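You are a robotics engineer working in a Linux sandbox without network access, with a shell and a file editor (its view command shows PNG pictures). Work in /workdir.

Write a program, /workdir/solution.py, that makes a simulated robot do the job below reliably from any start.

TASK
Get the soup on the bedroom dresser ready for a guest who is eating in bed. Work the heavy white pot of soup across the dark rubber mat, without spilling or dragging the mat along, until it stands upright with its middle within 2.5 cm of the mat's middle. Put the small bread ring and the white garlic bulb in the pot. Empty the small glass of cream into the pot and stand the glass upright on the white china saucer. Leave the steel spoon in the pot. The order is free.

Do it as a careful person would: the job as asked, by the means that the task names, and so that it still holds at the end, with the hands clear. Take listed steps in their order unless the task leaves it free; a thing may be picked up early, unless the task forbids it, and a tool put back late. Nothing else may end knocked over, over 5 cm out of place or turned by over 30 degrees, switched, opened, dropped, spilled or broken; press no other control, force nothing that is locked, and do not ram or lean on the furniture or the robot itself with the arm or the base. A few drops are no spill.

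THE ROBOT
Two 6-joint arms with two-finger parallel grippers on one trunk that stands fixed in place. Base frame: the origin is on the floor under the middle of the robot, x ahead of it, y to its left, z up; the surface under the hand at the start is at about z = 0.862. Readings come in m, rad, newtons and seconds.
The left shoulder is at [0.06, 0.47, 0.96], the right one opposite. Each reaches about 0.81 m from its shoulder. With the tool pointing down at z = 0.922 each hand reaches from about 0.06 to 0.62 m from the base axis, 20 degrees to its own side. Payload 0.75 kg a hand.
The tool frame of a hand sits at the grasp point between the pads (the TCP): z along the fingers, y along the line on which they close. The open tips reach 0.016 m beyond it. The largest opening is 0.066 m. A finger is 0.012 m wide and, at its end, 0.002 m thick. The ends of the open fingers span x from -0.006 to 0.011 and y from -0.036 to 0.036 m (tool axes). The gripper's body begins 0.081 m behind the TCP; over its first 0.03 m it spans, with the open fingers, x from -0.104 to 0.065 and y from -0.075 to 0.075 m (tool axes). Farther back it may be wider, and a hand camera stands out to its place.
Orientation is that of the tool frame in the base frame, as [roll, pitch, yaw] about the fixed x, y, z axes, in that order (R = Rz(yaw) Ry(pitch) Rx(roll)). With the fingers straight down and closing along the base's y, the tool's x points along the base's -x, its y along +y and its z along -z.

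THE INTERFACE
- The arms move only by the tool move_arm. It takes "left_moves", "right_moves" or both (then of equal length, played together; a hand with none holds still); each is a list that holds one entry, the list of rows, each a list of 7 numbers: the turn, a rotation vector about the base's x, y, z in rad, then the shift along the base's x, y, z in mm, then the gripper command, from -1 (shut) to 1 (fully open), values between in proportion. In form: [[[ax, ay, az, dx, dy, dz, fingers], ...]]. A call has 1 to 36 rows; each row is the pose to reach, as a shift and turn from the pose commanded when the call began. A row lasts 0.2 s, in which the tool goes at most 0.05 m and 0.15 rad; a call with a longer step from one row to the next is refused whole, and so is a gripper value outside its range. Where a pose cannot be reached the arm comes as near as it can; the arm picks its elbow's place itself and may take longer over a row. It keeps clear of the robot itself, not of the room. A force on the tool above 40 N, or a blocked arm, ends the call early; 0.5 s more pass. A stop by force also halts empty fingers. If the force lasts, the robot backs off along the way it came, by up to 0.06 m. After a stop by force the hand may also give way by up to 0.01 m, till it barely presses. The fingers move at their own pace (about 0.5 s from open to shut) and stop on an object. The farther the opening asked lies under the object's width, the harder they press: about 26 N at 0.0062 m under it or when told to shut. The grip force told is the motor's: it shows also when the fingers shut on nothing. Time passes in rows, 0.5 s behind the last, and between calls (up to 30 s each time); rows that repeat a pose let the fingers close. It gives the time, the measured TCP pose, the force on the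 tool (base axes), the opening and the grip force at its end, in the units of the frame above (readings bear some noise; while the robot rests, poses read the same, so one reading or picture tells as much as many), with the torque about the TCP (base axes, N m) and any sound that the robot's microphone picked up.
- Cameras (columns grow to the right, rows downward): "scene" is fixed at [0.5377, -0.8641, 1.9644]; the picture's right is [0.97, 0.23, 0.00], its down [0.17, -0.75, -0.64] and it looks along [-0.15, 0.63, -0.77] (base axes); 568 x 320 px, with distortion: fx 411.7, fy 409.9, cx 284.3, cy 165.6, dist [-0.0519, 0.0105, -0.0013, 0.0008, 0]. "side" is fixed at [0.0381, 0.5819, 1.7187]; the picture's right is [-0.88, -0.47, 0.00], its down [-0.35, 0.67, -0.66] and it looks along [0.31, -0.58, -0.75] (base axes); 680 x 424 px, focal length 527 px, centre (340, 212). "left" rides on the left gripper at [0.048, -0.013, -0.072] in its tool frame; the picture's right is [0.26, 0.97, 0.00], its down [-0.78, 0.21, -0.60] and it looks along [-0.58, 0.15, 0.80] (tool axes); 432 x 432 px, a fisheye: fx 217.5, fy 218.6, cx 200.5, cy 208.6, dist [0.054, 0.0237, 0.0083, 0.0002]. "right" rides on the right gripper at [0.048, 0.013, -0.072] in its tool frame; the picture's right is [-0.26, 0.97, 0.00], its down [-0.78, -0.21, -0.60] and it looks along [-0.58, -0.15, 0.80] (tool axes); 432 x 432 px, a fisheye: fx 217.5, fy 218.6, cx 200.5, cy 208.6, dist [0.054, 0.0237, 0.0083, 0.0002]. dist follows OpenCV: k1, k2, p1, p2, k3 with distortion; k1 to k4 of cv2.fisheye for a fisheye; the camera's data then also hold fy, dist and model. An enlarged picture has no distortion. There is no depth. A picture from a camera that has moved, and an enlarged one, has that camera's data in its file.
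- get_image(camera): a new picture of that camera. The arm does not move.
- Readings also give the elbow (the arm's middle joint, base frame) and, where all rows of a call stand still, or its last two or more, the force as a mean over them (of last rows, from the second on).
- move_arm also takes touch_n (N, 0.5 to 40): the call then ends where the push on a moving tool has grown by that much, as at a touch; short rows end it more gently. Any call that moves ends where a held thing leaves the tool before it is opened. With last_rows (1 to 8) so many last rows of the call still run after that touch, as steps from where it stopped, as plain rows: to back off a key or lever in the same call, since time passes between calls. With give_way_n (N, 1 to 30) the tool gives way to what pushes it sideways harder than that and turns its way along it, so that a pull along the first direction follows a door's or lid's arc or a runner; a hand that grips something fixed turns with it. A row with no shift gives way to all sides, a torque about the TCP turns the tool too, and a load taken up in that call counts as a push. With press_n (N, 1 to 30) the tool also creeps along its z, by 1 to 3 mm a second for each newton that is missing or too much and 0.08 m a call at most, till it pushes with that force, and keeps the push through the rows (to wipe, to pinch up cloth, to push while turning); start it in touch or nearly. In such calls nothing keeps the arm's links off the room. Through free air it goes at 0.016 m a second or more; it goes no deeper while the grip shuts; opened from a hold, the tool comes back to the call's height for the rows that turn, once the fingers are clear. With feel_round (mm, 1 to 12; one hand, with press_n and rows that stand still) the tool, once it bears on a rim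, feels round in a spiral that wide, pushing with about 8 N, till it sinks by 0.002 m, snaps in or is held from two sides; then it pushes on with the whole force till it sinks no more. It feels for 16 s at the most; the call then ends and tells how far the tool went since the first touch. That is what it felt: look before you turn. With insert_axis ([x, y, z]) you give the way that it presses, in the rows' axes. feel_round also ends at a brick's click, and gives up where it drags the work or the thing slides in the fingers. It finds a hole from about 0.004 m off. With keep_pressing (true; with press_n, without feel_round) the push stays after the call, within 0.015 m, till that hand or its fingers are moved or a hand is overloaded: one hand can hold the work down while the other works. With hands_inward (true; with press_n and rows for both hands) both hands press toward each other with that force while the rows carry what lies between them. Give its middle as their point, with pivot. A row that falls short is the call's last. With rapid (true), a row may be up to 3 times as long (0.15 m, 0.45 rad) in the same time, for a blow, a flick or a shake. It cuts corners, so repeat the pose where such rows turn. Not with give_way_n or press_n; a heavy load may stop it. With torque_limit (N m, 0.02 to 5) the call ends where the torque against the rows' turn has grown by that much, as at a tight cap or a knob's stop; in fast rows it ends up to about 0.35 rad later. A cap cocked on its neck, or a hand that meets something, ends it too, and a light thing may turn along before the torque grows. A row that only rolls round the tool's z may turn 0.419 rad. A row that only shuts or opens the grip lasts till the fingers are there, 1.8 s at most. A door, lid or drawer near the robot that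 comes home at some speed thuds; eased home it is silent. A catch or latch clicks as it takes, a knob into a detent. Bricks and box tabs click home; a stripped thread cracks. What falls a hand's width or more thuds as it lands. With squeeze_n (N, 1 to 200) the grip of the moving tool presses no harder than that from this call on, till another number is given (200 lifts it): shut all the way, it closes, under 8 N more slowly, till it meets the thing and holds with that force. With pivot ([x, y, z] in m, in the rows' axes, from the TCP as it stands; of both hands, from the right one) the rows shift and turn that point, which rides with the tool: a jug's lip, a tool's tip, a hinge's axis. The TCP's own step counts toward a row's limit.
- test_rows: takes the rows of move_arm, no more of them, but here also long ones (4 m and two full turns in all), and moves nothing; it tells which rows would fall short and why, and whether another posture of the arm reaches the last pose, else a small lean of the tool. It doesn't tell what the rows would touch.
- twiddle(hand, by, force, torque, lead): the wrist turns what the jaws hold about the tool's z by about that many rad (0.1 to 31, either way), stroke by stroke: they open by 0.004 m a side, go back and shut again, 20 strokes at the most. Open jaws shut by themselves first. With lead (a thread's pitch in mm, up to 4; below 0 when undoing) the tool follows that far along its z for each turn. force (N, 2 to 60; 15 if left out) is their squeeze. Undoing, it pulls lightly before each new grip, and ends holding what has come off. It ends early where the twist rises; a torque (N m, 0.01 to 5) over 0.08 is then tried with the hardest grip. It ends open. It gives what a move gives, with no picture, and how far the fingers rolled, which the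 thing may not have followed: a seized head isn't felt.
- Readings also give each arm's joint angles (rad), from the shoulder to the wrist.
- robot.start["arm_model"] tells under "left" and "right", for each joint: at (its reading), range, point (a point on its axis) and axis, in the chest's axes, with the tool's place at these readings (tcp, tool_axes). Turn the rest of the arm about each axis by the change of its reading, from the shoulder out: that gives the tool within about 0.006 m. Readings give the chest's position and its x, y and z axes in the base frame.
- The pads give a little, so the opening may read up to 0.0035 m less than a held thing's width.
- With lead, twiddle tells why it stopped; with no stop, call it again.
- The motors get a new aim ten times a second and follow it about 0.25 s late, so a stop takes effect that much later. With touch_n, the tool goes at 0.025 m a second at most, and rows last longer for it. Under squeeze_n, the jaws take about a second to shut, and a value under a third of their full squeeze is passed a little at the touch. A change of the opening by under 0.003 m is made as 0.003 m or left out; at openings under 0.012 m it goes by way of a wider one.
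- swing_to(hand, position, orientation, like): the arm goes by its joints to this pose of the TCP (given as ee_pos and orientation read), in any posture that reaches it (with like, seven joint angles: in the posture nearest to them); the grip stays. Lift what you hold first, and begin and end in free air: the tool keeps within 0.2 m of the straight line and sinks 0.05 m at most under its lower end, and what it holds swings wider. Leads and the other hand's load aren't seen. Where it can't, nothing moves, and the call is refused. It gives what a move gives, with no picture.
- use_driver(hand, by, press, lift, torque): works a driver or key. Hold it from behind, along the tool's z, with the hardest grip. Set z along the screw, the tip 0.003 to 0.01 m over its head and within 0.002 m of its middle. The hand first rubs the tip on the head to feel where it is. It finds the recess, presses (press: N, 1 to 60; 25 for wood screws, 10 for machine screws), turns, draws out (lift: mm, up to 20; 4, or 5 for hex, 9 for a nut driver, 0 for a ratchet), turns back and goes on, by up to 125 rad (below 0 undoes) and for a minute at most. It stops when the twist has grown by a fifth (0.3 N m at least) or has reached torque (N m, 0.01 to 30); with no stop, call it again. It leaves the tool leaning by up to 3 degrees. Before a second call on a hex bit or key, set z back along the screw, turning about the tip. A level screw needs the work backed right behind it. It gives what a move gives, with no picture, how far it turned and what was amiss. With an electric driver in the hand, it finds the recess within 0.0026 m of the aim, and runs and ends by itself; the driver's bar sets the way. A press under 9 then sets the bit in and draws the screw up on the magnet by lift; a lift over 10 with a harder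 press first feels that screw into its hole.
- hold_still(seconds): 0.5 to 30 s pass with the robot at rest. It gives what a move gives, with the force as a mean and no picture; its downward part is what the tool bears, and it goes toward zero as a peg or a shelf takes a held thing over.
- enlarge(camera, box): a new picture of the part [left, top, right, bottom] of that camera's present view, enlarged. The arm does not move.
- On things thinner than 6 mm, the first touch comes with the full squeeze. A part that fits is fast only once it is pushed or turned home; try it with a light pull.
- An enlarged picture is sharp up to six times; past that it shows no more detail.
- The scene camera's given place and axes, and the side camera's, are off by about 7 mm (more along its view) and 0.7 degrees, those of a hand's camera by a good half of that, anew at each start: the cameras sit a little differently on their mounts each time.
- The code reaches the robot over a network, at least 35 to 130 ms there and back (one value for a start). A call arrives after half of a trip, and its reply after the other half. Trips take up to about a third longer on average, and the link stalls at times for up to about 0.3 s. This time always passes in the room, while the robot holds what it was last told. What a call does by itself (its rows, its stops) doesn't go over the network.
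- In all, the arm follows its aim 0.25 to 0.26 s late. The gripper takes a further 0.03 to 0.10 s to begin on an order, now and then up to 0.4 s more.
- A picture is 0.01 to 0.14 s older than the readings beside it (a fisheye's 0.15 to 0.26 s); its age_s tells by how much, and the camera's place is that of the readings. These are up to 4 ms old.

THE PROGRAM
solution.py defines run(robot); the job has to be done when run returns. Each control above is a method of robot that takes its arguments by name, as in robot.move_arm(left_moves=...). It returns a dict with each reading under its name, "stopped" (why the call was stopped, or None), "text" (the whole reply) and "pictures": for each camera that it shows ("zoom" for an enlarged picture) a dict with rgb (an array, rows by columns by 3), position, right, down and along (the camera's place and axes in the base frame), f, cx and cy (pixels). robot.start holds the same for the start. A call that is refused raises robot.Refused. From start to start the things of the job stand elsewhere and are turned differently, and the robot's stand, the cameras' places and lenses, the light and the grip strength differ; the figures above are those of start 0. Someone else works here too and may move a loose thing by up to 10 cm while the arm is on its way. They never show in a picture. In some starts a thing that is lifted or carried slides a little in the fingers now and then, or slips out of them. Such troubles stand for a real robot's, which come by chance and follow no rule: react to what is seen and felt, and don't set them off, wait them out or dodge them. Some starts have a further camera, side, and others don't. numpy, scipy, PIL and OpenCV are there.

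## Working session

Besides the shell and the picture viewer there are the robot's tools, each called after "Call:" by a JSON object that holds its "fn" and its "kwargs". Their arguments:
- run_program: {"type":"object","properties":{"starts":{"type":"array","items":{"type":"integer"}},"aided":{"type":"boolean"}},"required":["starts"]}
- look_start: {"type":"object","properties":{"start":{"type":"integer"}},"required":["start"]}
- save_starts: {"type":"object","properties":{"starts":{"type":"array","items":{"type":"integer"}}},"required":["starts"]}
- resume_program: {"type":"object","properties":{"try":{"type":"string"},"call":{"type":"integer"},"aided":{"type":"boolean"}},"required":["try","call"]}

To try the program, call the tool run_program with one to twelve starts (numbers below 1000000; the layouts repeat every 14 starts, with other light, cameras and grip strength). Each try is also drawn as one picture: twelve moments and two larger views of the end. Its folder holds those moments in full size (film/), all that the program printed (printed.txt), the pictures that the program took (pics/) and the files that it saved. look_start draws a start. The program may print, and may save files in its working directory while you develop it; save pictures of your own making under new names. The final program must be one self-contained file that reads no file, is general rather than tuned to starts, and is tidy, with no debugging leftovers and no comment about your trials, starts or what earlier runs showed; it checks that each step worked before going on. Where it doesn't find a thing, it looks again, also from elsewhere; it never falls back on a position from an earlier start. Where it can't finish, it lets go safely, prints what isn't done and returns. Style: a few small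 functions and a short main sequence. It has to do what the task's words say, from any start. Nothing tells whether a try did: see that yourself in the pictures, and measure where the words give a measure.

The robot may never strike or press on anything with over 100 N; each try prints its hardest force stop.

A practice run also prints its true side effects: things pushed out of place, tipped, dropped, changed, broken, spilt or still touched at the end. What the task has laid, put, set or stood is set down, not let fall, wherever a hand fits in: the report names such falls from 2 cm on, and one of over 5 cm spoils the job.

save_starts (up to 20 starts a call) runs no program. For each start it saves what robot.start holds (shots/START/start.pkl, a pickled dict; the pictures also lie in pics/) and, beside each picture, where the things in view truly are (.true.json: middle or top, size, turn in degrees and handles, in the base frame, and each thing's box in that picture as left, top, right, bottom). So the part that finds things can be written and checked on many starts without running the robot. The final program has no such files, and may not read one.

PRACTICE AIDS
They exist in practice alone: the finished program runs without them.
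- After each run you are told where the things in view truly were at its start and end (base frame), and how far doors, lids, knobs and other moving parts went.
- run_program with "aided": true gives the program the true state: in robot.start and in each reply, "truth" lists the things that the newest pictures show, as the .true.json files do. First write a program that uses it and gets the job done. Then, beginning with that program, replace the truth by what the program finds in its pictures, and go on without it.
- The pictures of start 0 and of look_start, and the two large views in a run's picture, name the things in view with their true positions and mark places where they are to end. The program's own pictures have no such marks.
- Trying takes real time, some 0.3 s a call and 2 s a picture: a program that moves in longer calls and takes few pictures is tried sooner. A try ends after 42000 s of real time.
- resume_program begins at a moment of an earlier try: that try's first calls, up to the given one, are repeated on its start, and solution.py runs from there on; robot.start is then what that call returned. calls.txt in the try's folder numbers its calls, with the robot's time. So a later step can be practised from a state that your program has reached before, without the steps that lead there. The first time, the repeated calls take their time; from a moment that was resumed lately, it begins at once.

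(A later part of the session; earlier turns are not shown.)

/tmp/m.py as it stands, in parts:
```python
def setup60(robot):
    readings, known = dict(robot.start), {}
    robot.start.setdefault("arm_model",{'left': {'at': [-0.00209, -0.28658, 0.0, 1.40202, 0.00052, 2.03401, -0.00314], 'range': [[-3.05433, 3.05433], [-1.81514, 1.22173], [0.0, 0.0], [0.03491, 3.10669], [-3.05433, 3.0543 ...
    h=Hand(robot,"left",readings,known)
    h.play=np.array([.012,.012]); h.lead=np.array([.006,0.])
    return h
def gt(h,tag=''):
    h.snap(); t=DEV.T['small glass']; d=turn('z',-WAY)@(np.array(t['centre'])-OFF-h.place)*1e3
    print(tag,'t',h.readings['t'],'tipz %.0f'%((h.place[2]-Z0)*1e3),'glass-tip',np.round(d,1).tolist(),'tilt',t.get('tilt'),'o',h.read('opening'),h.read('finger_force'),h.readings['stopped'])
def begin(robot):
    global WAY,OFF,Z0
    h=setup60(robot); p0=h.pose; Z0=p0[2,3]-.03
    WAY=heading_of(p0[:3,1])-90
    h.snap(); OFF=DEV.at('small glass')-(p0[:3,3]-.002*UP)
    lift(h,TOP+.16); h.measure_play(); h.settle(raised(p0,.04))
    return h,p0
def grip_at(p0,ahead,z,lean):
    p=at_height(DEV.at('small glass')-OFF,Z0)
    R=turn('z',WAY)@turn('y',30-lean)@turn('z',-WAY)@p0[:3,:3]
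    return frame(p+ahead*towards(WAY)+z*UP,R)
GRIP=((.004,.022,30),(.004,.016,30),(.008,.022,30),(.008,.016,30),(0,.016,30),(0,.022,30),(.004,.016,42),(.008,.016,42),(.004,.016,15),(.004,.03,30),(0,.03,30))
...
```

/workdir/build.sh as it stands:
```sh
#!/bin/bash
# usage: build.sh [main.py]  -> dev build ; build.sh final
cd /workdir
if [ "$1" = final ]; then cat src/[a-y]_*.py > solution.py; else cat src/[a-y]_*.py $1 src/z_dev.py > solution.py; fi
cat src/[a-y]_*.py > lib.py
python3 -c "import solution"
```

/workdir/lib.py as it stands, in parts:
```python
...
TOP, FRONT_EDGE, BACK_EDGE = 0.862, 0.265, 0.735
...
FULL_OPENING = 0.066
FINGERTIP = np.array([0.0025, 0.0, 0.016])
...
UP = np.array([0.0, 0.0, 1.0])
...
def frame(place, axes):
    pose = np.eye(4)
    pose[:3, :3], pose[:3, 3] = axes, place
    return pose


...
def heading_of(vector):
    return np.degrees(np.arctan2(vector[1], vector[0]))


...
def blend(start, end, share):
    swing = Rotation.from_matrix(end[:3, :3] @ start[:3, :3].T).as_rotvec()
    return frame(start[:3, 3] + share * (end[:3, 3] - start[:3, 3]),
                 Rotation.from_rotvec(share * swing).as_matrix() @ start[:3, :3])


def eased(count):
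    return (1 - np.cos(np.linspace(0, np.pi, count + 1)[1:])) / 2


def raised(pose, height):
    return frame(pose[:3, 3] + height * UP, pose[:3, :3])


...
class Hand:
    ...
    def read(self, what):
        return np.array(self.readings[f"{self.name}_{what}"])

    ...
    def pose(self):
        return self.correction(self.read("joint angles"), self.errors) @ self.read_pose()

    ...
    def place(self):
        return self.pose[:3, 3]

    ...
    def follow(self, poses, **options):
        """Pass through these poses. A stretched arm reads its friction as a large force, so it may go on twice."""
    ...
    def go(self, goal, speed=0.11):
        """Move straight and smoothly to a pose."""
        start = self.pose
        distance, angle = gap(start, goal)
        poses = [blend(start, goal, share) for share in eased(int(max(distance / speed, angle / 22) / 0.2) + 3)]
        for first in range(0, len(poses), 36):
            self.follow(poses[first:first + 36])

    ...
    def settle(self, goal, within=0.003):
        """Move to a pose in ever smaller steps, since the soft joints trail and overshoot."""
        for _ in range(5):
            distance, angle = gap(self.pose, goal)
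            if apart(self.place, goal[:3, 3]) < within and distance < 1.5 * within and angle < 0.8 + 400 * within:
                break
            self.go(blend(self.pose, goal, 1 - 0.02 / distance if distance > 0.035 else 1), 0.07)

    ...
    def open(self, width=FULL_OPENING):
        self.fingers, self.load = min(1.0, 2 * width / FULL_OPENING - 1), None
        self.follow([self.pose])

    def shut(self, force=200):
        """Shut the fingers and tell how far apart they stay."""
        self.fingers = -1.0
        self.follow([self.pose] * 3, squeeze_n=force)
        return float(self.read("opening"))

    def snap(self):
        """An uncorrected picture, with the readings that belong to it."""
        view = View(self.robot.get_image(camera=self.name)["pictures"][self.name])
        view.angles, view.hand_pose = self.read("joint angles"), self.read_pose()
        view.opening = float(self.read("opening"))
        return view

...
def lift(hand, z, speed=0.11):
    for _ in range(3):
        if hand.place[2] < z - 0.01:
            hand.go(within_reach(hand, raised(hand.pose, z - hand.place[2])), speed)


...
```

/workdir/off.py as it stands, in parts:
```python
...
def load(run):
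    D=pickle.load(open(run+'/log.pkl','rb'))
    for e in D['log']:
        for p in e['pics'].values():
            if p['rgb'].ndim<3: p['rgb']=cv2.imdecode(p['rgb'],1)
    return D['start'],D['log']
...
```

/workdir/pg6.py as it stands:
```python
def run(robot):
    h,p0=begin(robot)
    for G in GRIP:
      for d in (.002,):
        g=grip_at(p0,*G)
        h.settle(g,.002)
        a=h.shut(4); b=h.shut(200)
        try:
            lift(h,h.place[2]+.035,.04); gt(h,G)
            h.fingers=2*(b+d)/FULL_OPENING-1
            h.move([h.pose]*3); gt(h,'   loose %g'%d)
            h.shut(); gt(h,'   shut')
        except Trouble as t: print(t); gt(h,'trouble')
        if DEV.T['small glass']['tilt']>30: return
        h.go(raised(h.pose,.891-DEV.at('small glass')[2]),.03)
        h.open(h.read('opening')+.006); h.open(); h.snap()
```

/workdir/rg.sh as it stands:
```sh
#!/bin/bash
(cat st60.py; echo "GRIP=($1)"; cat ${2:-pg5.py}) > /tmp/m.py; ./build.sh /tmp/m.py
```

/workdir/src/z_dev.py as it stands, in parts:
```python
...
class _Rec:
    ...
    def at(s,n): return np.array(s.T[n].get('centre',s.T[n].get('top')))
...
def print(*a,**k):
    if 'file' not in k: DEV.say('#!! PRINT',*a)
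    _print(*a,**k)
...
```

Call:
{"fn": "resume_program", "kwargs": {"try": "025_start60", "call": 45, "aided": true}}

```text
start 60: the program ran to its end; ended at 106 s after 19 calls; force stops 0; side effects: small glass tipped; spilled 40 ml or g; something was spilt; picture: runs/031_start60/film.png
truly, at the start (base frame, m): small enamel pot middle [0.42, 0.03, 0.908], turned 0.0 degrees; bar mat middle [0.42, -0.05, 0.864], turned -90.0 degrees; hard bread ring middle [0.367, -0.314, 0.867], turned 31.0 degrees; small pot top [0.42, 0.03, 0.87], turned 0.0 degrees; garlic middle [0.437, -0.278, 0.882], turned -90.0 degrees; small glass middle [0.379, 0.204, 0.89], turned -139.0 degrees; saucer top [0.638, 0.18, 0.866], turned -92.0 degrees; soup spoon middle [0.591, -0.067, 0.866], turned -90.0 degrees; humidifier dial middle [0.375, 0.42, 0.906], turned to 0.0 degrees (shut 0.0, open 90.0); air humidifier middle [0.494, 0.4, 1.009], turned -90.0 degrees; lid middle [0.6, 0.55, 1.055], turned -90.0 degrees; desk fan vanes middle [0.531, -0.71, 1.082], turned to 0.0 degrees (shut 0.0, open 180.0); phone charging pad middle [0.528, -0.5, 0.867], turned -90.0 degrees; bottle of soft water middle [0.6, 0.55, 0.961], turned -90.0 degrees; battery charger middle [0.525, -0.3, 0.877], turned -90.0 degrees; desk fan speed dial middle [0.515, -0.71, 0.909], turned to 0.0 degrees (shut 0.0, open 120.0)
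truly, at the end (base frame, m): small enamel pot middle [0.42, 0.03, 0.908], turned 0.0 degrees; bar mat middle [0.42, -0.05, 0.864], turned -90.0 degrees; hard bread ring middle [0.367, -0.314, 0.867], turned 31.0 degrees; garlic middle [0.437, -0.278, 0.882], turned -90.0 degrees; small glass middle [0.324, 0.242, 0.882], turned -123.0 degrees; saucer top [0.638, 0.18, 0.866], turned -92.0 degrees; soup spoon middle [0.591, -0.067, 0.866], turned -90.0 degrees; humidifier dial middle [0.375, 0.42, 0.906], turned to 0.0 degrees (shut 0.0, open 90.0); air humidifier middle [0.494, 0.4, 1.009], turned -90.0 degrees; left dresser top drawer middle [0.423, 0.245, 0.705], slid to -0.0 (shut 0.0, open 0.3); saucer middle [0.638, 0.18, 0.872], turned -92.0 degrees; air humidifier cord middle [0.668, 0.328, 0.899]; air humidifier plug middle [0.716, 0.3, 1.032], turned -90.0 degrees; bottle of soft water middle [0.6, 0.55, 0.961], turned -90.0 degrees; battery charger middle [0.525, -0.3, 0.877], turned -90.0 degrees; battery charger right spring contact middle [0.566, -0.319, 0.888], slid to -0.0 (shut 0.0, open 0.004)
truly, parts that move: humidifier dial turns from 0 (shut) to 90 (open) degrees: 0 at the start, 0 to 0 on the way, 0 at the end; desk fan vanes turns from 0 (shut) to 180 (open) degrees: 0 at the start, 0 to 0 on the way, 0 at the end; desk fan speed dial turns from 0 (shut) to 120 (open) degrees: 0 at the start, 0 to 0 on the way, 0 at the end; left dresser top drawer slides from 0 (shut) to 300 (open) mm: 0 at the start, 0 to 0 on the way, -0 at the end; battery charger right spring contact slides from 0 (shut) to 4 (open) mm: -0 at the start, -0 to -0 on the way, -0 at the end
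(0.004, 0.022, 30) t 102.4 tipz 54 glass-tip [-3.8, 0.8, 7.9] tilt 1 o 0.0386 26.1 None
   loose 0.002 t 104.3 tipz 56 glass-tip [-69.8, -6.1, -36.5] tilt 87 o 0.0405 0.1 None
   shut t 105.8 tipz 56 glass-tip [-69.8, -6.1, -36.5] tilt 87 o 0.0 18.7 None
```

```bash
cd /workdir && ./rg.sh "(0,.036,30),(.003,.036,30),(0,.03,30),(.003,.03,30),(-.003,.03,30),(0,.03,15),(0,.03,42),(0,.026,30),(.006,.03,30)" pg6.py
```

```text
(no output)
```

Call:
{"fn": "resume_program", "kwargs": {"try": "025_start60", "call": 45, "aided": true}}

```text
start 60: the program ran to its end; ended at 105 s after 18 calls; force stops 0; side effects: small glass tipped; spilled 39 ml or g; something was spilt; picture: runs/032_start60/film.png
truly, at the start (base frame, m): small enamel pot middle [0.42, 0.03, 0.908], turned 0.0 degrees; bar mat middle [0.42, -0.05, 0.864], turned -90.0 degrees; hard bread ring middle [0.367, -0.314, 0.867], turned 31.0 degrees; small pot top [0.42, 0.03, 0.87], turned 0.0 degrees; garlic middle [0.437, -0.278, 0.882], turned -90.0 degrees; small glass middle [0.379, 0.204, 0.89], turned -139.0 degrees; saucer top [0.638, 0.18, 0.866], turned -92.0 degrees; soup spoon middle [0.591, -0.067, 0.866], turned -90.0 degrees; humidifier dial middle [0.375, 0.42, 0.906], turned to 0.0 degrees (shut 0.0, open 90.0); air humidifier middle [0.494, 0.4, 1.009], turned -90.0 degrees; lid middle [0.6, 0.55, 1.055], turned -90.0 degrees; desk fan vanes middle [0.531, -0.71, 1.082], turned to 0.0 degrees (shut 0.0, open 180.0); phone charging pad middle [0.528, -0.5, 0.867], turned -90.0 degrees; bottle of soft water middle [0.6, 0.55, 0.961], turned -90.0 degrees; battery charger middle [0.525, -0.3, 0.877], turned -90.0 degrees; desk fan speed dial middle [0.515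, -0.71, 0.909], turned to 0.0 degrees (shut 0.0, open 120.0)
truly, at the end (base frame, m): small enamel pot middle [0.42, 0.03, 0.908], turned 0.0 degrees; bar mat middle [0.42, -0.05, 0.864], turned -90.0 degrees; hard bread ring middle [0.367, -0.314, 0.867], turned 31.0 degrees; garlic middle [0.437, -0.278, 0.882], turned -90.0 degrees; small glass middle [0.337, 0.243, 0.882], turned -139.0 degrees; saucer top [0.638, 0.18, 0.866], turned -92.0 degrees; soup spoon middle [0.591, -0.067, 0.866], turned -90.0 degrees; humidifier dial middle [0.375, 0.42, 0.906], turned to 0.0 degrees (shut 0.0, open 90.0); air humidifier middle [0.494, 0.4, 1.009], turned -90.0 degrees; left dresser top drawer middle [0.423, 0.245, 0.705], slid to -0.0 (shut 0.0, open 0.3); saucer middle [0.638, 0.18, 0.872], turned -92.0 degrees; air humidifier cord middle [0.668, 0.328, 0.899]; air humidifier plug middle [0.716, 0.3, 1.032], turned -90.0 degrees; bottle of soft water middle [0.6, 0.55, 0.961], turned -90.0 degrees; battery charger middle [0.525, -0.3, 0.877], turned -90.0 degrees; battery charger right spring contact middle [0.566, -0.319, 0.888], slid to -0.0 (shut 0.0, open 0.004)
truly, parts that move: humidifier dial turns from 0 (shut) to 90 (open) degrees: 0 at the start, 0 to 0 on the way, 0 at the end; desk fan vanes turns from 0 (shut) to 180 (open) degrees: 0 at the start, 0 to 0 on the way, 0 at the end; desk fan speed dial turns from 0 (shut) to 120 (open) degrees: 0 at the start, 0 to 0 on the way, 0 at the end; left dresser top drawer slides from 0 (shut) to 300 (open) mm: 0 at the start, 0 to 0 on the way, -0 at the end; battery charger right spring contact slides from 0 (shut) to 4 (open) mm: -0 at the start, -0 to -0 on the way, -0 at the end
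(0, 0.036, 30) t 101.0 tipz 70 glass-tip [1.8, 0.5, -8.5] tilt 1 o 0.0416 26.5 None
   loose 0.002 t 102.9 tipz 74 glass-tip [-54.9, 2.4, -53.7] tilt 86 o 0.0435 0.0 None
   shut t 104.5 tipz 74 glass-tip [-56.2, 2.9, -54.0] tilt 87 o 0.0 21.9 None
```

```bash
cd /workdir && cat > pg7.py <<'EOF'
def run(robot):
    h,p0=begin(robot)
    d0=-.001
    for G in GRIP:
        g=grip_at(p0,*G)
        h.settle(g,.002)
        a=h.shut(4); b=h.shut(200)
        try:
            lift(h,h.place[2]+.03,.04); gt(h,G)
            z0=DEV.at('small glass')[2]-h.place[2]
            for d in np.arange(d0,.012,.001):
                h.readings.update(robot.move_arm(left_moves=[[[0,0,0,0,0,.6,2*(b+d)/FULL_OPENING-1],[0,0,0,0,0,0,-1],[0,0,0,0,0,0,-1]]]))
                gt(h,'   loose %.1f'%(d*1e3))
                if DEV.at('small glass')[2]-h.place[2]<z0-.004: break
            d0=d
        except Trouble as t: print(t); gt(h,'trouble')
        if DEV.T['small glass']['tilt']>30: return
        h.go(raised(h.pose,.891-DEV.at('small glass')[2]),.03)
        h.open(h.read('opening')+.006); h.open(); h.snap()
EOF
./rg.sh "(0,.022,30),(0,.016,30),(.003,.022,30),(0,.03,30),(.003,.016,30),(-.003,.022,30),(.006,.022,30),(.014,.016,30),(.02,.012,30)" pg7.py
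```

```text
(no output)
```

Call:
{"fn": "resume_program", "kwargs": {"try": "025_start60", "call": 45, "aided": true}}

```text
start 60: the program ran to its end; ended at 106 s after 19 calls; force stops 0; side effects: small glass tipped; spilled 40 ml or g; something was spilt; picture: runs/033_start60/film.png
truly, at the start (base frame, m): small enamel pot middle [0.42, 0.03, 0.908], turned 0.0 degrees; bar mat middle [0.42, -0.05, 0.864], turned -90.0 degrees; hard bread ring middle [0.367, -0.314, 0.867], turned 31.0 degrees; small pot top [0.42, 0.03, 0.87], turned 0.0 degrees; garlic middle [0.437, -0.278, 0.882], turned -90.0 degrees; small glass middle [0.379, 0.204, 0.89], turned -139.0 degrees; saucer top [0.638, 0.18, 0.866], turned -92.0 degrees; soup spoon middle [0.591, -0.067, 0.866], turned -90.0 degrees; humidifier dial middle [0.375, 0.42, 0.906], turned to 0.0 degrees (shut 0.0, open 90.0); air humidifier middle [0.494, 0.4, 1.009], turned -90.0 degrees; lid middle [0.6, 0.55, 1.055], turned -90.0 degrees; desk fan vanes middle [0.531, -0.71, 1.082], turned to 0.0 degrees (shut 0.0, open 180.0); phone charging pad middle [0.528, -0.5, 0.867], turned -90.0 degrees; bottle of soft water middle [0.6, 0.55, 0.961], turned -90.0 degrees; battery charger middle [0.525, -0.3, 0.877], turned -90.0 degrees; desk fan speed dial middle [0.515, -0.71, 0.909], turned to 0.0 degrees (shut 0.0, open 120.0)
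truly, at the end (base frame, m): small enamel pot middle [0.42, 0.03, 0.908], turned 0.0 degrees; bar mat middle [0.42, -0.05, 0.864], turned -90.0 degrees; hard bread ring middle [0.367, -0.314, 0.867], turned 31.0 degrees; garlic middle [0.437, -0.278, 0.882], turned -90.0 degrees; small glass middle [0.33, 0.243, 0.882], turned -126.0 degrees; saucer top [0.638, 0.18, 0.866], turned -92.0 degrees; soup spoon middle [0.591, -0.067, 0.866], turned -90.0 degrees; humidifier dial middle [0.375, 0.42, 0.906], turned to 0.0 degrees (shut 0.0, open 90.0); air humidifier middle [0.494, 0.4, 1.009], turned -90.0 degrees; left dresser top drawer middle [0.423, 0.245, 0.705], slid to 0.0 (shut 0.0, open 0.3); saucer middle [0.638, 0.18, 0.872], turned -92.0 degrees; air humidifier cord middle [0.668, 0.328, 0.899]; air humidifier plug middle [0.716, 0.3, 1.032], turned -90.0 degrees; bottle of soft water middle [0.6, 0.55, 0.961], turned -90.0 degrees; battery charger middle [0.525, -0.3, 0.877], turned -90.0 degrees; battery charger right spring contact middle [0.566, -0.319, 0.888], slid to -0.0 (shut 0.0, open 0.004)
truly, parts that move: humidifier dial turns from 0 (shut) to 90 (open) degrees: 0 at the start, 0 to 0 on the way, 0 at the end; desk fan vanes turns from 0 (shut) to 180 (open) degrees: 0 at the start, 0 to 0 on the way, 0 at the end; desk fan speed dial turns from 0 (shut) to 120 (open) degrees: 0 at the start, 0 to 0 on the way, 0 at the end; left dresser top drawer slides from 0 (shut) to 300 (open) mm: 0 at the start, 0 to 0 on the way, 0 at the end; battery charger right spring contact slides from 0 (shut) to 4 (open) mm: -0 at the start, -0 to -0 on the way, -0 at the end
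(0, 0.022, 30) t 102.3 tipz 48 glass-tip [1.7, 0.2, 9.0] tilt 1 o 0.0382 26.3 None
   loose -1.0 t 103.8 tipz 48 glass-tip [2.3, 0.8, 9.6] tilt 1 o 0.0382 27.4 None
   loose 0.0 t 106.0 tipz 51 glass-tip [-61.5, -1.9, -31.3] tilt 87 o 0.0 19.9 None
```

```bash
cd /workdir && ./rg.sh "(0,.02,3),(0,.02,10),(0,.028,10),(.003,.02,10),(-.003,.02,10),(0,.02,18),(0,.016,30),(-.003,.016,30)" pg6.py
```

```text
(no output)
```

Call:
{"fn": "resume_program", "kwargs": {"try": "025_start60", "call": 45, "aided": true}}

```text
start 60: the program ran to its end; ended at 108 s after 20 calls; force stops 0; side effects: small glass tipped; spilled 40 ml or g; something was spilt; picture: runs/034_start60/film.png
truly, at the start (base frame, m): small enamel pot middle [0.42, 0.03, 0.908], turned 0.0 degrees; bar mat middle [0.42, -0.05, 0.864], turned -90.0 degrees; hard bread ring middle [0.367, -0.314, 0.867], turned 31.0 degrees; small pot top [0.42, 0.03, 0.87], turned 0.0 degrees; garlic middle [0.437, -0.278, 0.882], turned -90.0 degrees; small glass middle [0.379, 0.204, 0.89], turned -139.0 degrees; saucer top [0.638, 0.18, 0.866], turned -92.0 degrees; soup spoon middle [0.591, -0.067, 0.866], turned -90.0 degrees; humidifier dial middle [0.375, 0.42, 0.906], turned to 0.0 degrees (shut 0.0, open 90.0); air humidifier middle [0.494, 0.4, 1.009], turned -90.0 degrees; lid middle [0.6, 0.55, 1.055], turned -90.0 degrees; desk fan vanes middle [0.531, -0.71, 1.082], turned to 0.0 degrees (shut 0.0, open 180.0); phone charging pad middle [0.528, -0.5, 0.867], turned -90.0 degrees; bottle of soft water middle [0.6, 0.55, 0.961], turned -90.0 degrees; battery charger middle [0.525, -0.3, 0.877], turned -90.0 degrees; desk fan speed dial middle [0.515, -0.71, 0.909],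 turned to 0.0 degrees (shut 0.0, open 120.0)
truly, at the end (base frame, m): small enamel pot middle [0.42, 0.03, 0.908], turned 0.0 degrees; bar mat middle [0.42, -0.05, 0.864], turned -90.0 degrees; hard bread ring middle [0.367, -0.314, 0.867], turned 31.0 degrees; garlic middle [0.437, -0.278, 0.882], turned -90.0 degrees; small glass middle [0.334, 0.243, 0.882], turned -124.0 degrees; saucer top [0.638, 0.18, 0.866], turned -92.0 degrees; soup spoon middle [0.591, -0.067, 0.866], turned -90.0 degrees; humidifier dial middle [0.375, 0.42, 0.906], turned to 0.0 degrees (shut 0.0, open 90.0); air humidifier middle [0.494, 0.4, 1.009], turned -90.0 degrees; left dresser top drawer middle [0.423, 0.245, 0.705], slid to -0.0 (shut 0.0, open 0.3); saucer middle [0.638, 0.18, 0.872], turned -92.0 degrees; air humidifier cord middle [0.668, 0.328, 0.899]; air humidifier plug middle [0.716, 0.3, 1.032], turned -90.0 degrees; bottle of soft water middle [0.6, 0.55, 0.961], turned -90.0 degrees; battery charger middle [0.525, -0.3, 0.877], turned -90.0 degrees; battery charger right spring contact middle [0.566, -0.319, 0.888], slid to -0.0 (shut 0.0, open 0.004)
truly, parts that move: humidifier dial turns from 0 (shut) to 90 (open) degrees: 0 at the start, 0 to 0 on the way, 0 at the end; desk fan vanes turns from 0 (shut) to 180 (open) degrees: 0 at the start, 0 to 0 on the way, 0 at the end; desk fan speed dial turns from 0 (shut) to 120 (open) degrees: 0 at the start, 0 to 0 on the way, 0 at the end; left dresser top drawer slides from 0 (shut) to 300 (open) mm: 0 at the start, 0 to 0 on the way, -0 at the end; battery charger right spring contact slides from 0 (shut) to 4 (open) mm: -0 at the start, -0 to -0 on the way, -0 at the end
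(0, 0.02, 3) t 104.6 tipz 56 glass-tip [0.4, 1.4, 6.6] tilt 1 o 0.0391 26.1 None
   loose 0.002 t 106.4 tipz 58 glass-tip [-59.8, 1.6, -38.5] tilt 87 o 0.0412 0.0 None
   shut t 108.0 tipz 58 glass-tip [-60.5, 0.9, -38.5] tilt 87 o 0.0 15.4 None
```

```bash
cd /workdir && python3 - <<'EOF'
import pickle
L=pickle.load(open('runs/034_start60/log.pkl','rb'))
s=L['start']; print(s['left_ee_pos'],s['left_orientation'])
open('pg8.py','w').write('''
def run(robot):
    global WAY,OFF,Z0
    h=setup60(robot); h.lead=np.array([.012,0.])
    R=Rotation.from_euler('xyz',%r).as_matrix(); p0=frame(np.array(%r)+R@FINGERTIP,R)
    Z0=p0[2,3]-.03; WAY=heading_of(p0[:3,1])-90
    DEV.T['small glass']=dict(centre=[.379,.204,.89]); OFF=DEV.at('small glass')-(p0[:3,3]-.002*UP)
    g=grip_at(p0,*GRIP); s=h.pose
    h.follow([blend(s,g,k) for k in eased(4)])
    a=h.shut(4); b=h.shut(200); gt(h,GRIP)
    try:
        lift(h,h.place[2]+.03,.04); gt(h,'lift1')
        lift(h,TOP+.155,.07); gt(h,'lift2')
        h.go(frame(h.place+[0,-.05,0],h.pose[:3,:3]),.07); gt(h,'side')
        h.go(frame(h.place+[0,.05,0],h.pose[:3,:3]),.07); gt(h,'back')
    except Trouble as t: print(t); gt(h,'trouble')
'''%(s['left_orientation'],s['left_ee_pos']))
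EOF
./rg.sh ".005,.021,30" pg8.py
```

```text
[0.3765, 0.2062, 0.9055] [-3.134, 0.522, 2.456]
```

Call:
{"fn": "resume_program", "kwargs": {"try": "025_start60", "call": 44, "aided": true}}

```text
start 60: the program ran to its end; ended at 94 s after 12 calls; force stops 0; side effects: spilled 5 ml or g; small glass is still touched; something was spilt; picture: runs/035_start60/film.png
truly, at the start (base frame, m): small enamel pot middle [0.42, 0.03, 0.908], turned 0.0 degrees; bar mat middle [0.42, -0.05, 0.864], turned -90.0 degrees; hard bread ring middle [0.367, -0.314, 0.867], turned 31.0 degrees; small pot top [0.42, 0.03, 0.87], turned 0.0 degrees; garlic middle [0.437, -0.278, 0.882], turned -90.0 degrees; small glass middle [0.379, 0.204, 0.89], turned -139.0 degrees; saucer top [0.638, 0.18, 0.866], turned -92.0 degrees; soup spoon middle [0.591, -0.067, 0.866], turned -90.0 degrees; humidifier dial middle [0.375, 0.42, 0.906], turned to 0.0 degrees (shut 0.0, open 90.0); air humidifier middle [0.494, 0.4, 1.009], turned -90.0 degrees; lid middle [0.6, 0.55, 1.055], turned -90.0 degrees; desk fan vanes middle [0.531, -0.71, 1.082], turned to 0.0 degrees (shut 0.0, open 180.0); phone charging pad middle [0.528, -0.5, 0.867], turned -90.0 degrees; bottle of soft water middle [0.6, 0.55, 0.961], turned -90.0 degrees; battery charger middle [0.525, -0.3, 0.877], turned -90.0 degrees; desk fan speed dial middle [0.515, -0.71, 0.909], turned to 0.0 degrees (shut 0.0, open 120.0)
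truly, at the end (base frame, m): small enamel pot middle [0.42, 0.03, 0.908], turned 0.0 degrees; bar mat middle [0.42, -0.05, 0.864], turned -90.0 degrees; hard bread ring middle [0.367, -0.314, 0.867], turned 31.0 degrees; garlic middle [0.437, -0.278, 0.882], turned -90.0 degrees; small glass middle [0.394, 0.189, 1.02], turned -148.0 degrees; saucer top [0.638, 0.18, 0.866], turned -92.0 degrees; soup spoon middle [0.591, -0.067, 0.866], turned -90.0 degrees; air humidifier middle [0.494, 0.4, 1.009], turned -90.0 degrees; humidifier dial middle [0.375, 0.42, 0.906], turned to 0.0 degrees (shut 0.0, open 90.0); saucer middle [0.638, 0.18, 0.872], turned -92.0 degrees; air humidifier plug middle [0.716, 0.3, 1.032], turned -90.0 degrees; air humidifier cord middle [0.668, 0.328, 0.899]; left dresser top drawer middle [0.423, 0.245, 0.705], slid to 0.0 (shut 0.0, open 0.3); battery charger middle [0.525, -0.3, 0.877], turned -90.0 degrees; bottle of soft water middle [0.6, 0.55, 0.961], turned -90.0 degrees; battery charger right spring contact middle [0.566, -0.319, 0.888], slid to -0.0 (shut 0.0, open 0.004)
truly, parts that move: humidifier dial turns from 0 (shut) to 90 (open) degrees: 0 at the start, 0 to 0 on the way, 0 at the end; desk fan vanes turns from 0 (shut) to 180 (open) degrees: 0 at the start, 0 to 0 on the way, 0 at the end; desk fan speed dial turns from 0 (shut) to 120 (open) degrees: 0 at the start, 0 to 0 on the way, 0 at the end; battery charger left spring contact slides from 0 (shut) to 4 (open) mm: -0 at the start, -0 to -0 on the way, -0 at the end; battery charger middle spring contact slides from 0 (shut) to 4 (open) mm: -0 at the start, -0 to -0 on the way, -0 at the end; battery charger right spring contact slides from 0 (shut) to 4 (open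) mm: -0 at the start, -0 to -0 on the way, -0 at the end; left dresser top drawer slides from 0 (shut) to 300 (open) mm: 0 at the start, 0 to 0 on the way, 0 at the end
(0.005, 0.021, 30) t 85.0 tipz 20 glass-tip [-4.4, 0.8, 7.9] tilt 0 o 0.0386 25.6 None
lift1 t 87.0 tipz 45 glass-tip [-4.2, -0.0, 7.6] tilt 1 o 0.0386 26.0 None
lift2 t 89.8 tipz 159 glass-tip [-0.3, 1.4, -14.4] tilt 21 o 0.0401 27.9 None
side t 91.8 tipz 171 glass-tip [-0.3, 1.1, -14.7] tilt 22 o 0.0401 27.6 None
back t 93.7 tipz 172 glass-tip [-0.2, 1.2, -14.2] tilt 22 o 0.0401 28.0 None
```

```bash
cd /workdir && ./rg.sh ".001,.014,30" pg8.py
```

```text
(no output)
```

Call:
{"fn": "resume_program", "kwargs": {"try": "025_start60", "call": 44, "aided": true}}

```text
start 60: the program ran to its end; ended at 94 s after 12 calls; force stops 0; side effects: small glass is still touched; picture: runs/036_start60/film.png
truly, at the start (base frame, m): small enamel pot middle [0.42, 0.03, 0.908], turned 0.0 degrees; bar mat middle [0.42, -0.05, 0.864], turned -90.0 degrees; hard bread ring middle [0.367, -0.314, 0.867], turned 31.0 degrees; small pot top [0.42, 0.03, 0.87], turned 0.0 degrees; garlic middle [0.437, -0.278, 0.882], turned -90.0 degrees; small glass middle [0.379, 0.204, 0.89], turned -139.0 degrees; saucer top [0.638, 0.18, 0.866], turned -92.0 degrees; soup spoon middle [0.591, -0.067, 0.866], turned -90.0 degrees; humidifier dial middle [0.375, 0.42, 0.906], turned to 0.0 degrees (shut 0.0, open 90.0); air humidifier middle [0.494, 0.4, 1.009], turned -90.0 degrees; lid middle [0.6, 0.55, 1.055], turned -90.0 degrees; desk fan vanes middle [0.531, -0.71, 1.082], turned to 0.0 degrees (shut 0.0, open 180.0); phone charging pad middle [0.528, -0.5, 0.867], turned -90.0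 degrees; bottle of soft water middle [0.6, 0.55, 0.961], turned -90.0 degrees; battery charger middle [0.525, -0.3, 0.877], turned -90.0 degrees; desk fan speed dial middle [0.515, -0.71, 0.909], turned to 0.0 degrees (shut 0.0, open 120.0)
truly, at the end (base frame, m): small enamel pot middle [0.42, 0.03, 0.908], turned 0.0 degrees; bar mat middle [0.42, -0.05, 0.864], turned -90.0 degrees; hard bread ring middle [0.367, -0.314, 0.867], turned 31.0 degrees; garlic middle [0.437, -0.278, 0.882], turned -90.0 degrees; small glass middle [0.385, 0.198, 1.042], turned -139.0 degrees; saucer top [0.638, 0.18, 0.866], turned -92.0 degrees; soup spoon middle [0.591, -0.067, 0.866], turned -90.0 degrees; air humidifier middle [0.494, 0.4, 1.009], turned -90.0 degrees; humidifier dial middle [0.375, 0.42, 0.906], turned to 0.0 degrees (shut 0.0, open 90.0); saucer middle [0.638, 0.18, 0.872], turned -92.0 degrees; left dresser top drawer middle [0.423, 0.245, 0.705], slid to 0.0 (shut 0.0, open 0.3); air humidifier plug middle [0.716, 0.3, 1.032], turned -90.0 degrees; air humidifier cord middle [0.668, 0.328, 0.899]; battery charger middle [0.525, -0.3, 0.877], turned -90.0 degrees; bottle of soft water middle [0.6, 0.55, 0.961], turned -90.0 degrees; battery charger right spring contact middle [0.566, -0.319, 0.888], slid to -0.0 (shut 0.0, open 0.004)
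truly, parts that move: humidifier dial turns from 0 (shut) to 90 (open) degrees: 0 at the start, 0 to 0 on the way, 0 at the end; desk fan vanes turns from 0 (shut) to 180 (open) degrees: 0 at the start, 0 to 0 on the way, 0 at the end; desk fan speed dial turns from 0 (shut) to 120 (open) degrees: 0 at the start, 0 to 0 on the way, 0 at the end; left dresser top drawer slides from 0 (shut) to 300 (open) mm: 0 at the start, 0 to 0 on the way, 0 at the end; battery charger right spring contact slides from 0 (shut) to 4 (open) mm: -0 at the start, -0 to -0 on the way, -0 at the end; battery charger middle spring contact slides from 0 (shut) to 4 (open) mm: -0 at the start, -0 to -0 on the way, -0 at the end
(0.001, 0.014, 30) t 85.2 tipz 9 glass-tip [4.4, 0.6, 19.4] tilt 0 o 0.0363 26.3 None
lift1 t 87.2 tipz 32 glass-tip [4.8, 1.3, 18.7] tilt 1 o 0.0363 26.0 None
lift2 t 90.2 tipz 156 glass-tip [4.9, 1.8, 19.0] tilt 1 o 0.0363 25.7 None
side t 92.1 tipz 164 glass-tip [4.4, 1.6, 18.9] tilt 1 o 0.0363 25.4 None
back t 94.1 tipz 161 glass-tip [4.8, 1.6, 18.8] tilt 0 o 0.0363 25.8 None
```

```bash
cd /workdir && ./rg.sh ".004,.017,30" pg8.py
```

```text
(no output)
```

Call:
{"fn": "resume_program", "kwargs": {"try": "025_start60", "call": 44, "aided": true}}

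```text
start 60: the program ran to its end; ended at 95 s after 12 calls; force stops 0; side effects: small glass tipped; spilled 14 ml or g; small glass is still touched; something was spilt; picture: runs/037_start60/film.png
truly, at the start (base frame, m): small enamel pot middle [0.42, 0.03, 0.908], turned 0.0 degrees; bar mat middle [0.42, -0.05, 0.864], turned -90.0 degrees; hard bread ring middle [0.367, -0.314, 0.867], turned 31.0 degrees; small pot top [0.42, 0.03, 0.87], turned 0.0 degrees; garlic middle [0.437, -0.278, 0.882], turned -90.0 degrees; small glass middle [0.379, 0.204, 0.89], turned -139.0 degrees; saucer top [0.638, 0.18, 0.866], turned -92.0 degrees; soup spoon middle [0.591, -0.067, 0.866], turned -90.0 degrees; humidifier dial middle [0.375, 0.42, 0.906], turned to 0.0 degrees (shut 0.0, open 90.0); air humidifier middle [0.494, 0.4, 1.009], turned -90.0 degrees; lid middle [0.6, 0.55, 1.055], turned -90.0 degrees; desk fan vanes middle [0.531, -0.71, 1.082], turned to 0.0 degrees (shut 0.0, open 180.0); phone charging pad middle [0.528, -0.5, 0.867], turned -90.0 degrees; bottle of soft water middle [0.6, 0.55, 0.961], turned -90.0 degrees; battery charger middle [0.525, -0.3, 0.877], turned -90.0 degrees; desk fan speed dial middle [0.515, -0.71, 0.909], turned to 0.0 degrees (shut 0.0, open 120.0)
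truly, at the end (base frame, m): small enamel pot middle [0.42, 0.03, 0.908], turned 0.0 degrees; bar mat middle [0.42, -0.05, 0.864], turned -90.0 degrees; hard bread ring middle [0.367, -0.314, 0.867], turned 31.0 degrees; garlic middle [0.437, -0.278, 0.882], turned -90.0 degrees; small glass middle [0.387, 0.196, 1.023], turned -146.0 degrees; saucer top [0.638, 0.18, 0.866], turned -92.0 degrees; soup spoon middle [0.591, -0.067, 0.866], turned -90.0 degrees; air humidifier middle [0.494, 0.4, 1.009], turned -90.0 degrees; humidifier dial middle [0.375, 0.42, 0.906], turned to 0.0 degrees (shut 0.0, open 90.0); saucer middle [0.638, 0.18, 0.872], turned -92.0 degrees; air humidifier plug middle [0.716, 0.3, 1.032], turned -90.0 degrees; air humidifier cord middle [0.668, 0.328, 0.899]; left dresser top drawer middle [0.423, 0.245, 0.705], slid to 0.0 (shut 0.0, open 0.3); battery charger middle [0.525, -0.3, 0.877], turned -90.0 degrees; bottle of soft water middle [0.6, 0.55, 0.961], turned -90.0 degrees; battery charger right spring contact middle [0.566, -0.319, 0.888], slid to -0.0 (shut 0.0, open 0.004)
truly, parts that move: humidifier dial turns from 0 (shut) to 90 (open) degrees: 0 at the start, 0 to 0 on the way, 0 at the end; desk fan vanes turns from 0 (shut) to 180 (open) degrees: 0 at the start, 0 to 0 on the way, 0 at the end; desk fan speed dial turns from 0 (shut) to 120 (open) degrees: 0 at the start, 0 to 0 on the way, 0 at the end; left dresser top drawer slides from 0 (shut) to 300 (open) mm: 0 at the start, 0 to 0 on the way, 0 at the end; battery charger right spring contact slides from 0 (shut) to 4 (open) mm: -0 at the start, -0 to -0 on the way, -0 at the end; battery charger middle spring contact slides from 0 (shut) to 4 (open) mm: -0 at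 the start, -0 to -0 on the way, -0 at the end
(0.004, 0.017, 30) t 85.2 tipz 16 glass-tip [-4.4, 0.1, 11.9] tilt 0 o 0.0378 26.3 None
lift1 t 87.7 tipz 41 glass-tip [-5.3, 0.4, 12.0] tilt 2 o 0.0363 27.9 None
lift2 t 90.7 tipz 159 glass-tip [-6.5, 1.6, -5.9] tilt 38 o 0.038 28.1 None
side t 92.7 tipz 170 glass-tip [-6.4, 1.3, -6.8] tilt 40 o 0.038 27.7 None
back t 94.7 tipz 168 glass-tip [-6.4, 1.8, -5.9] tilt 39 o 0.038 27.8 None
```

```bash
cd /workdir && ./rg.sh "-.002,.022,30" pg8.py
```

```text
(no output)
```

Call:
{"fn": "resume_program", "kwargs": {"try": "025_start60", "call": 44, "aided": true}}

```text
start 60: the program ran to its end; ended at 94 s after 12 calls; force stops 0; side effects: small glass is still touched; picture: runs/038_start60/film.png
truly, at the start (base frame, m): small enamel pot middle [0.42, 0.03, 0.908], turned 0.0 degrees; bar mat middle [0.42, -0.05, 0.864], turned -90.0 degrees; hard bread ring middle [0.367, -0.314, 0.867], turned 31.0 degrees; small pot top [0.42, 0.03, 0.87], turned 0.0 degrees; garlic middle [0.437, -0.278, 0.882], turned -90.0 degrees; small glass middle [0.379, 0.204, 0.89], turned -139.0 degrees; saucer top [0.638, 0.18, 0.866], turned -92.0 degrees; soup spoon middle [0.591, -0.067, 0.866], turned -90.0 degrees; humidifier dial middle [0.375, 0.42, 0.906], turned to 0.0 degrees (shut 0.0, open 90.0); air humidifier middle [0.494, 0.4, 1.009], turned -90.0 degrees; lid middle [0.6, 0.55, 1.055], turned -90.0 degrees; desk fan vanes middle [0.531, -0.71, 1.082], turned to 0.0 degrees (shut 0.0, open 180.0); phone charging pad middle [0.528, -0.5, 0.867], turned -90.0 degrees; bottle of soft water middle [0.6, 0.55, 0.961], turned -90.0 degrees; battery charger middle [0.525, -0.3, 0.877], turned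 -90.0 degrees; desk fan speed dial middle [0.515, -0.71, 0.909], turned to 0.0 degrees (shut 0.0, open 120.0)
truly, at the end (base frame, m): small enamel pot middle [0.42, 0.03, 0.908], turned 0.0 degrees; bar mat middle [0.42, -0.05, 0.864], turned -90.0 degrees; hard bread ring middle [0.367, -0.314, 0.867], turned 31.0 degrees; small pot top [0.42, 0.03, 0.87], turned 0.0 degrees; garlic middle [0.437, -0.278, 0.882], turned -90.0 degrees; small glass middle [0.385, 0.198, 1.036], turned -139.0 degrees; saucer top [0.638, 0.18, 0.866], turned -92.0 degrees; soup spoon middle [0.591, -0.067, 0.866], turned -90.0 degrees; air humidifier middle [0.494, 0.4, 1.009], turned -90.0 degrees; humidifier dial middle [0.375, 0.42, 0.906], turned to 0.0 degrees (shut 0.0, open 90.0); saucer middle [0.638, 0.18, 0.872], turned -92.0 degrees; left dresser top drawer middle [0.423, 0.245, 0.705], slid to 0.0 (shut 0.0, open 0.3); air humidifier plug middle [0.716, 0.3, 1.032], turned -90.0 degrees; air humidifier cord middle [0.668, 0.328, 0.899]; battery charger middle [0.525, -0.3, 0.877], turned -90.0 degrees; bottle of soft water middle [0.6, 0.55, 0.961], turned -90.0 degrees
truly, parts that move: humidifier dial turns from 0 (shut) to 90 (open) degrees: 0 at the start, 0 to 0 on the way, 0 at the end; desk fan vanes turns from 0 (shut) to 180 (open) degrees: 0 at the start, 0 to 0 on the way, 0 at the end; desk fan speed dial turns from 0 (shut) to 120 (open) degrees: 0 at the start, 0 to 0 on the way, 0 at the end; left dresser top drawer slides from 0 (shut) to 300 (open) mm: 0 at the start, 0 to 0 on the way, 0 at the end; battery charger right spring contact slides from 0 (shut) to 4 (open) mm: -0 at the start, -0 to -0 on the way, -0 at the end; battery charger middle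 spring contact slides from 0 (shut) to 4 (open) mm: -0 at the start, -0 to -0 on the way, -0 at the end
(-0.002, 0.022, 30) t 85.2 tipz 16 glass-tip [7.3, 1.0, 11.6] tilt 0 o 0.0365 26.6 None
lift1 t 87.2 tipz 40 glass-tip [7.3, 1.7, 10.9] tilt 1 o 0.0365 26.2 None
lift2 t 90.2 tipz 156 glass-tip [8.6, 1.9, 10.7] tilt 0 o 0.0365 26.1 None
side t 92.1 tipz 165 glass-tip [8.5, 1.7, 11.2] tilt 1 o 0.0365 25.7 None
back t 94.1 tipz 163 glass-tip [8.2, 1.8, 10.9] tilt 1 o 0.0365 25.8 None
```

```bash
cd /workdir && ./rg.sh ".0025,.023,30" pg8.py
```

```text
(no output)
```

Call:
{"fn": "resume_program", "kwargs": {"try": "025_start60", "call": 44, "aided": true}}

```text
start 60: the program ran to its end; ended at 94 s after 12 calls; force stops 0; side effects: small glass is still touched; picture: runs/039_start60/film.png
truly, at the start (base frame, m): small enamel pot middle [0.42, 0.03, 0.908], turned 0.0 degrees; bar mat middle [0.42, -0.05, 0.864], turned -90.0 degrees; hard bread ring middle [0.367, -0.314, 0.867], turned 31.0 degrees; small pot top [0.42, 0.03, 0.87], turned 0.0 degrees; garlic middle [0.437, -0.278, 0.882], turned -90.0 degrees; small glass middle [0.379, 0.204, 0.89], turned -139.0 degrees; saucer top [0.638, 0.18, 0.866], turned -92.0 degrees; soup spoon middle [0.591, -0.067, 0.866], turned -90.0 degrees; humidifier dial middle [0.375, 0.42, 0.906], turned to 0.0 degrees (shut 0.0, open 90.0); air humidifier middle [0.494, 0.4, 1.009], turned -90.0 degrees; lid middle [0.6, 0.55, 1.055], turned -90.0 degrees; desk fan vanes middle [0.531, -0.71, 1.082], turned to 0.0 degrees (shut 0.0, open 180.0); phone charging pad middle [0.528, -0.5, 0.867], turned -90.0 degrees; bottle of soft water middle [0.6, 0.55, 0.961], turned -90.0 degrees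; battery charger middle [0.525, -0.3, 0.877], turned -90.0 degrees; desk fan speed dial middle [0.515, -0.71, 0.909], turned to 0.0 degrees (shut 0.0, open 120.0)
truly, at the end (base frame, m): small enamel pot middle [0.42, 0.03, 0.908], turned 0.0 degrees; bar mat middle [0.42, -0.05, 0.864], turned -90.0 degrees; hard bread ring middle [0.367, -0.314, 0.867], turned 31.0 degrees; garlic middle [0.437, -0.278, 0.882], turned -90.0 degrees; small glass middle [0.39, 0.192, 1.038], turned -139.0 degrees; saucer top [0.638, 0.18, 0.866], turned -92.0 degrees; soup spoon middle [0.591, -0.067, 0.866], turned -90.0 degrees; air humidifier middle [0.494, 0.4, 1.009], turned -90.0 degrees; humidifier dial middle [0.375, 0.42, 0.906], turned to 0.0 degrees (shut 0.0, open 90.0); saucer middle [0.638, 0.18, 0.872], turned -92.0 degrees; air humidifier plug middle [0.716, 0.3, 1.032], turned -90.0 degrees; air humidifier cord middle [0.668, 0.328, 0.899]; left dresser top drawer middle [0.423, 0.245, 0.705], slid to 0.0 (shut 0.0, open 0.3); battery charger middle [0.525, -0.3, 0.877], turned -90.0 degrees; bottle of soft water middle [0.6, 0.55, 0.961], turned -90.0 degrees; battery charger right spring contact middle [0.566, -0.319, 0.888], slid to -0.0 (shut 0.0, open 0.004)
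truly, parts that move: humidifier dial turns from 0 (shut) to 90 (open) degrees: 0 at the start, 0 to 0 on the way, 0 at the end; desk fan vanes turns from 0 (shut) to 180 (open) degrees: 0 at the start, 0 to 0 on the way, 0 at the end; desk fan speed dial turns from 0 (shut) to 120 (open) degrees: 0 at the start, 0 to 0 on the way, 0 at the end; left dresser top drawer slides from 0 (shut) to 300 (open) mm: 0 at the start, 0 to 0 on the way, 0 at the end; battery charger right spring contact slides from 0 (shut) to 4 (open) mm: -0 at the start, -0 to -0 on the way, -0 at the end; battery charger middle spring contact slides from 0 (shut) to 4 (open) mm: -0 at the start, -0 to -0 on the way, -0 at the end
(0.0025, 0.023, 30) t 85.0 tipz 22 glass-tip [-3.0, 0.8, 5.8] tilt 0 o 0.0393 27.0 None
lift1 t 87.0 tipz 47 glass-tip [-2.3, 0.7, 5.3] tilt 1 o 0.0393 26.7 None
lift2 t 89.8 tipz 159 glass-tip [-2.6, 0.6, 5.7] tilt 0 o 0.0393 26.4 None
side t 91.8 tipz 171 glass-tip [-2.6, 0.2, 5.3] tilt 2 o 0.0391 27.1 None
back t 93.8 tipz 171 glass-tip [-2.7, 0.8, 4.7] tilt 1 o 0.0391 27.0 None
```

```bash
cd /workdir && cat > pg9.py <<'EOF'
def run(robot):
    h,p0=begin(robot)
    for G in GRIP:
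        g=grip_at(p0,*G)
        h.settle(g,.002)
        a=h.shut(4); b=h.shut(200); gt(h,G)
        try:
            lift(h,h.place[2]+.03,.04)
            lift(h,TOP+.155,.07); gt(h,'   up')
            h.go(raised(h.pose,.92-DEV.at('small glass')[2]),.07); gt(h,'   down')
        except Trouble as t: print(t); gt(h,'trouble')
        if DEV.T['small glass']['tilt']>25: return
        h.go(raised(h.pose,.891-DEV.at('small glass')[2]),.03)
        h.open(h.read('opening')+.006); h.open(); h.snap()
EOF
./rg.sh "(-.002,.02,30),)*(8" pg9.py
```

```text
(no output)
```

Call:
{"fn": "resume_program", "kwargs": {"try": "025_start60", "call": 45, "aided": true}}

```text
start 60: the program ran to its end; ended at 258 s after 123 calls; force stops 0; side effects: none; picture: runs/040_start60/film.png
truly, at the start (base frame, m): small enamel pot middle [0.42, 0.03, 0.908], turned 0.0 degrees; bar mat middle [0.42, -0.05, 0.864], turned -90.0 degrees; hard bread ring middle [0.367, -0.314, 0.867], turned 31.0 degrees; small pot top [0.42, 0.03, 0.87], turned 0.0 degrees; garlic middle [0.437, -0.278, 0.882], turned -90.0 degrees; small glass middle [0.379, 0.204, 0.89], turned -139.0 degrees; saucer top [0.638, 0.18, 0.866], turned -92.0 degrees; soup spoon middle [0.591, -0.067, 0.866], turned -90.0 degrees; humidifier dial middle [0.375, 0.42, 0.906], turned to 0.0 degrees (shut 0.0, open 90.0); air humidifier middle [0.494, 0.4, 1.009], turned -90.0 degrees; lid middle [0.6, 0.55, 1.055], turned -90.0 degrees; desk fan vanes middle [0.531, -0.71, 1.082], turned to 0.0 degrees (shut 0.0, open 180.0); phone charging pad middle [0.528, -0.5, 0.867], turned -90.0 degrees; bottle of soft water middle [0.6, 0.55, 0.961], turned -90.0 degrees; battery charger middle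 [0.525, -0.3, 0.877], turned -90.0 degrees; desk fan speed dial middle [0.515, -0.71, 0.909], turned to 0.0 degrees (shut 0.0, open 120.0)
truly, at the end (base frame, m): small enamel pot middle [0.42, 0.03, 0.908], turned 0.0 degrees; bar mat middle [0.42, -0.05, 0.864], turned -90.0 degrees; hard bread ring middle [0.367, -0.314, 0.867], turned 31.0 degrees; garlic middle [0.437, -0.278, 0.882], turned -90.0 degrees; small glass middle [0.42, 0.173, 0.89], turned -152.0 degrees; saucer top [0.638, 0.18, 0.866], turned -92.0 degrees; soup spoon middle [0.591, -0.067, 0.866], turned -90.0 degrees; left dresser top drawer middle [0.423, 0.245, 0.705], slid to 0.0 (shut 0.0, open 0.3); saucer middle [0.638, 0.18, 0.872], turned -92.0 degrees; air humidifier middle [0.494, 0.4, 1.009], turned -90.0 degrees; humidifier dial middle [0.375, 0.42, 0.906], turned to 0.0 degrees (shut 0.0, open 90.0); air humidifier cord middle [0.668, 0.328, 0.899]; air humidifier plug middle [0.716, 0.3, 1.032], turned -90.0 degrees; battery charger middle [0.525, -0.3, 0.877], turned -90.0 degrees; bottle of soft water middle [0.6, 0.55, 0.961], turned -90.0 degrees; battery charger right spring contact middle [0.566, -0.319, 0.888], slid to -0.0 (shut 0.0, open 0.004)
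truly, parts that move: humidifier dial turns from 0 (shut) to 90 (open) degrees: 0 at the start, 0 to 0 on the way, 0 at the end; desk fan vanes turns from 0 (shut) to 180 (open) degrees: 0 at the start, 0 to 0 on the way, 0 at the end; desk fan speed dial turns from 0 (shut) to 120 (open) degrees: 0 at the start, 0 to 0 on the way, 0 at the end; left dresser top drawer slides from 0 (shut) to 300 (open) mm: 0 at the start, 0 to 0 on the way, 0 at the end; battery charger right spring contact slides from 0 (shut) to 4 (open) mm: -0 at the start, -0 to -0 on the way, -0 at the end
(-0.002, 0.02, 30) t 99.2 tipz 19 glass-tip [1.2, -0.0, 9.0] tilt 0 o 0.0384 25.8 None
   up t 105.1 tipz 157 glass-tip [1.1, 1.0, -5.2] tilt 1 o 0.0391 26.9 None
   down t 107.7 tipz 80 glass-tip [1.0, 1.1, -5.6] tilt 3 o 0.0391 27.3 None
(-0.002, 0.02, 30) t 118.8 tipz 19 glass-tip [1.2, 0.3, 8.9] tilt 0 o 0.0365 26.0 None
   up t 124.7 tipz 160 glass-tip [2.1, 1.0, 8.4] tilt 1 o 0.0363 26.2 None
   down t 127.5 tipz 67 glass-tip [1.1, -0.1, 8.2] tilt 1 o 0.0363 26.3 None
(-0.002, 0.02, 30) t 137.1 tipz 20 glass-tip [0.9, 0.8, 8.2] tilt 0 o 0.0365 26.5 None
   up t 143.0 tipz 156 glass-tip [1.7, 0.5, 8.0] tilt 2 o 0.0365 26.6 None
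   down t 145.8 tipz 70 glass-tip [0.8, 0.3, 8.1] tilt 1 o 0.0365 26.3 None
(-0.002, 0.02, 30) t 159.8 tipz 20 glass-tip [0.6, 0.3, 8.1] tilt 0 o 0.0365 26.1 None
   up t 165.7 tipz 158 glass-tip [1.2, 0.5, 7.6] tilt 1 o 0.0365 25.7 None
   down t 168.5 tipz 68 glass-tip [0.9, 0.5, 8.0] tilt 1 o 0.0365 25.9 None
(-0.002, 0.02, 30) t 183.8 tipz 20 glass-tip [1.7, -0.2, 8.5] tilt 0 o 0.0365 26.0 None
   up t 189.7 tipz 157 glass-tip [2.2, 0.4, 8.1] tilt 1 o 0.0365 26.2 None
   down t 192.5 tipz 68 glass-tip [1.7, 1.0, 8.2] tilt 1 o 0.0365 25.7 None
(-0.002, 0.02, 30) t 202.4 tipz 19 glass-tip [3.0, 0.4, 8.8] tilt 0 o 0.0365 25.7 None
   up t 208.6 tipz 159 glass-tip [3.9, 0.6, 8.4] tilt 1 o 0.0365 26.2 None
   down t 211.3 tipz 68 glass-tip [3.0, 0.2, 10.3] tilt 1 o 0.0361 25.0 None
(-0.002, 0.02, 30) t 221.7 tipz 18 glass-tip [2.7, 0.5, 9.7] tilt 0 o 0.0363 25.8 None
   up t 228.4 tipz 158 glass-tip [3.2, 1.2, 1.4] tilt 7 o 0.0376 28.0 None
   down t 231.2 tipz 75 glass-tip [2.4, 0.6, 1.1] tilt 5 o 0.0376 27.9 None
(-0.002, 0.02, 30) t 243.6 tipz 20 glass-tip [1.5, 0.5, 7.5] tilt 0 o 0.0365 26.0 None
   up t 249.4 tipz 159 glass-tip [1.3, 1.1, 7.8] tilt 1 o 0.0365 26.0 None
   down t 252.2 tipz 70 glass-tip [0.9, 0.1, 7.4] tilt 2 o 0.0365 26.1 None
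```

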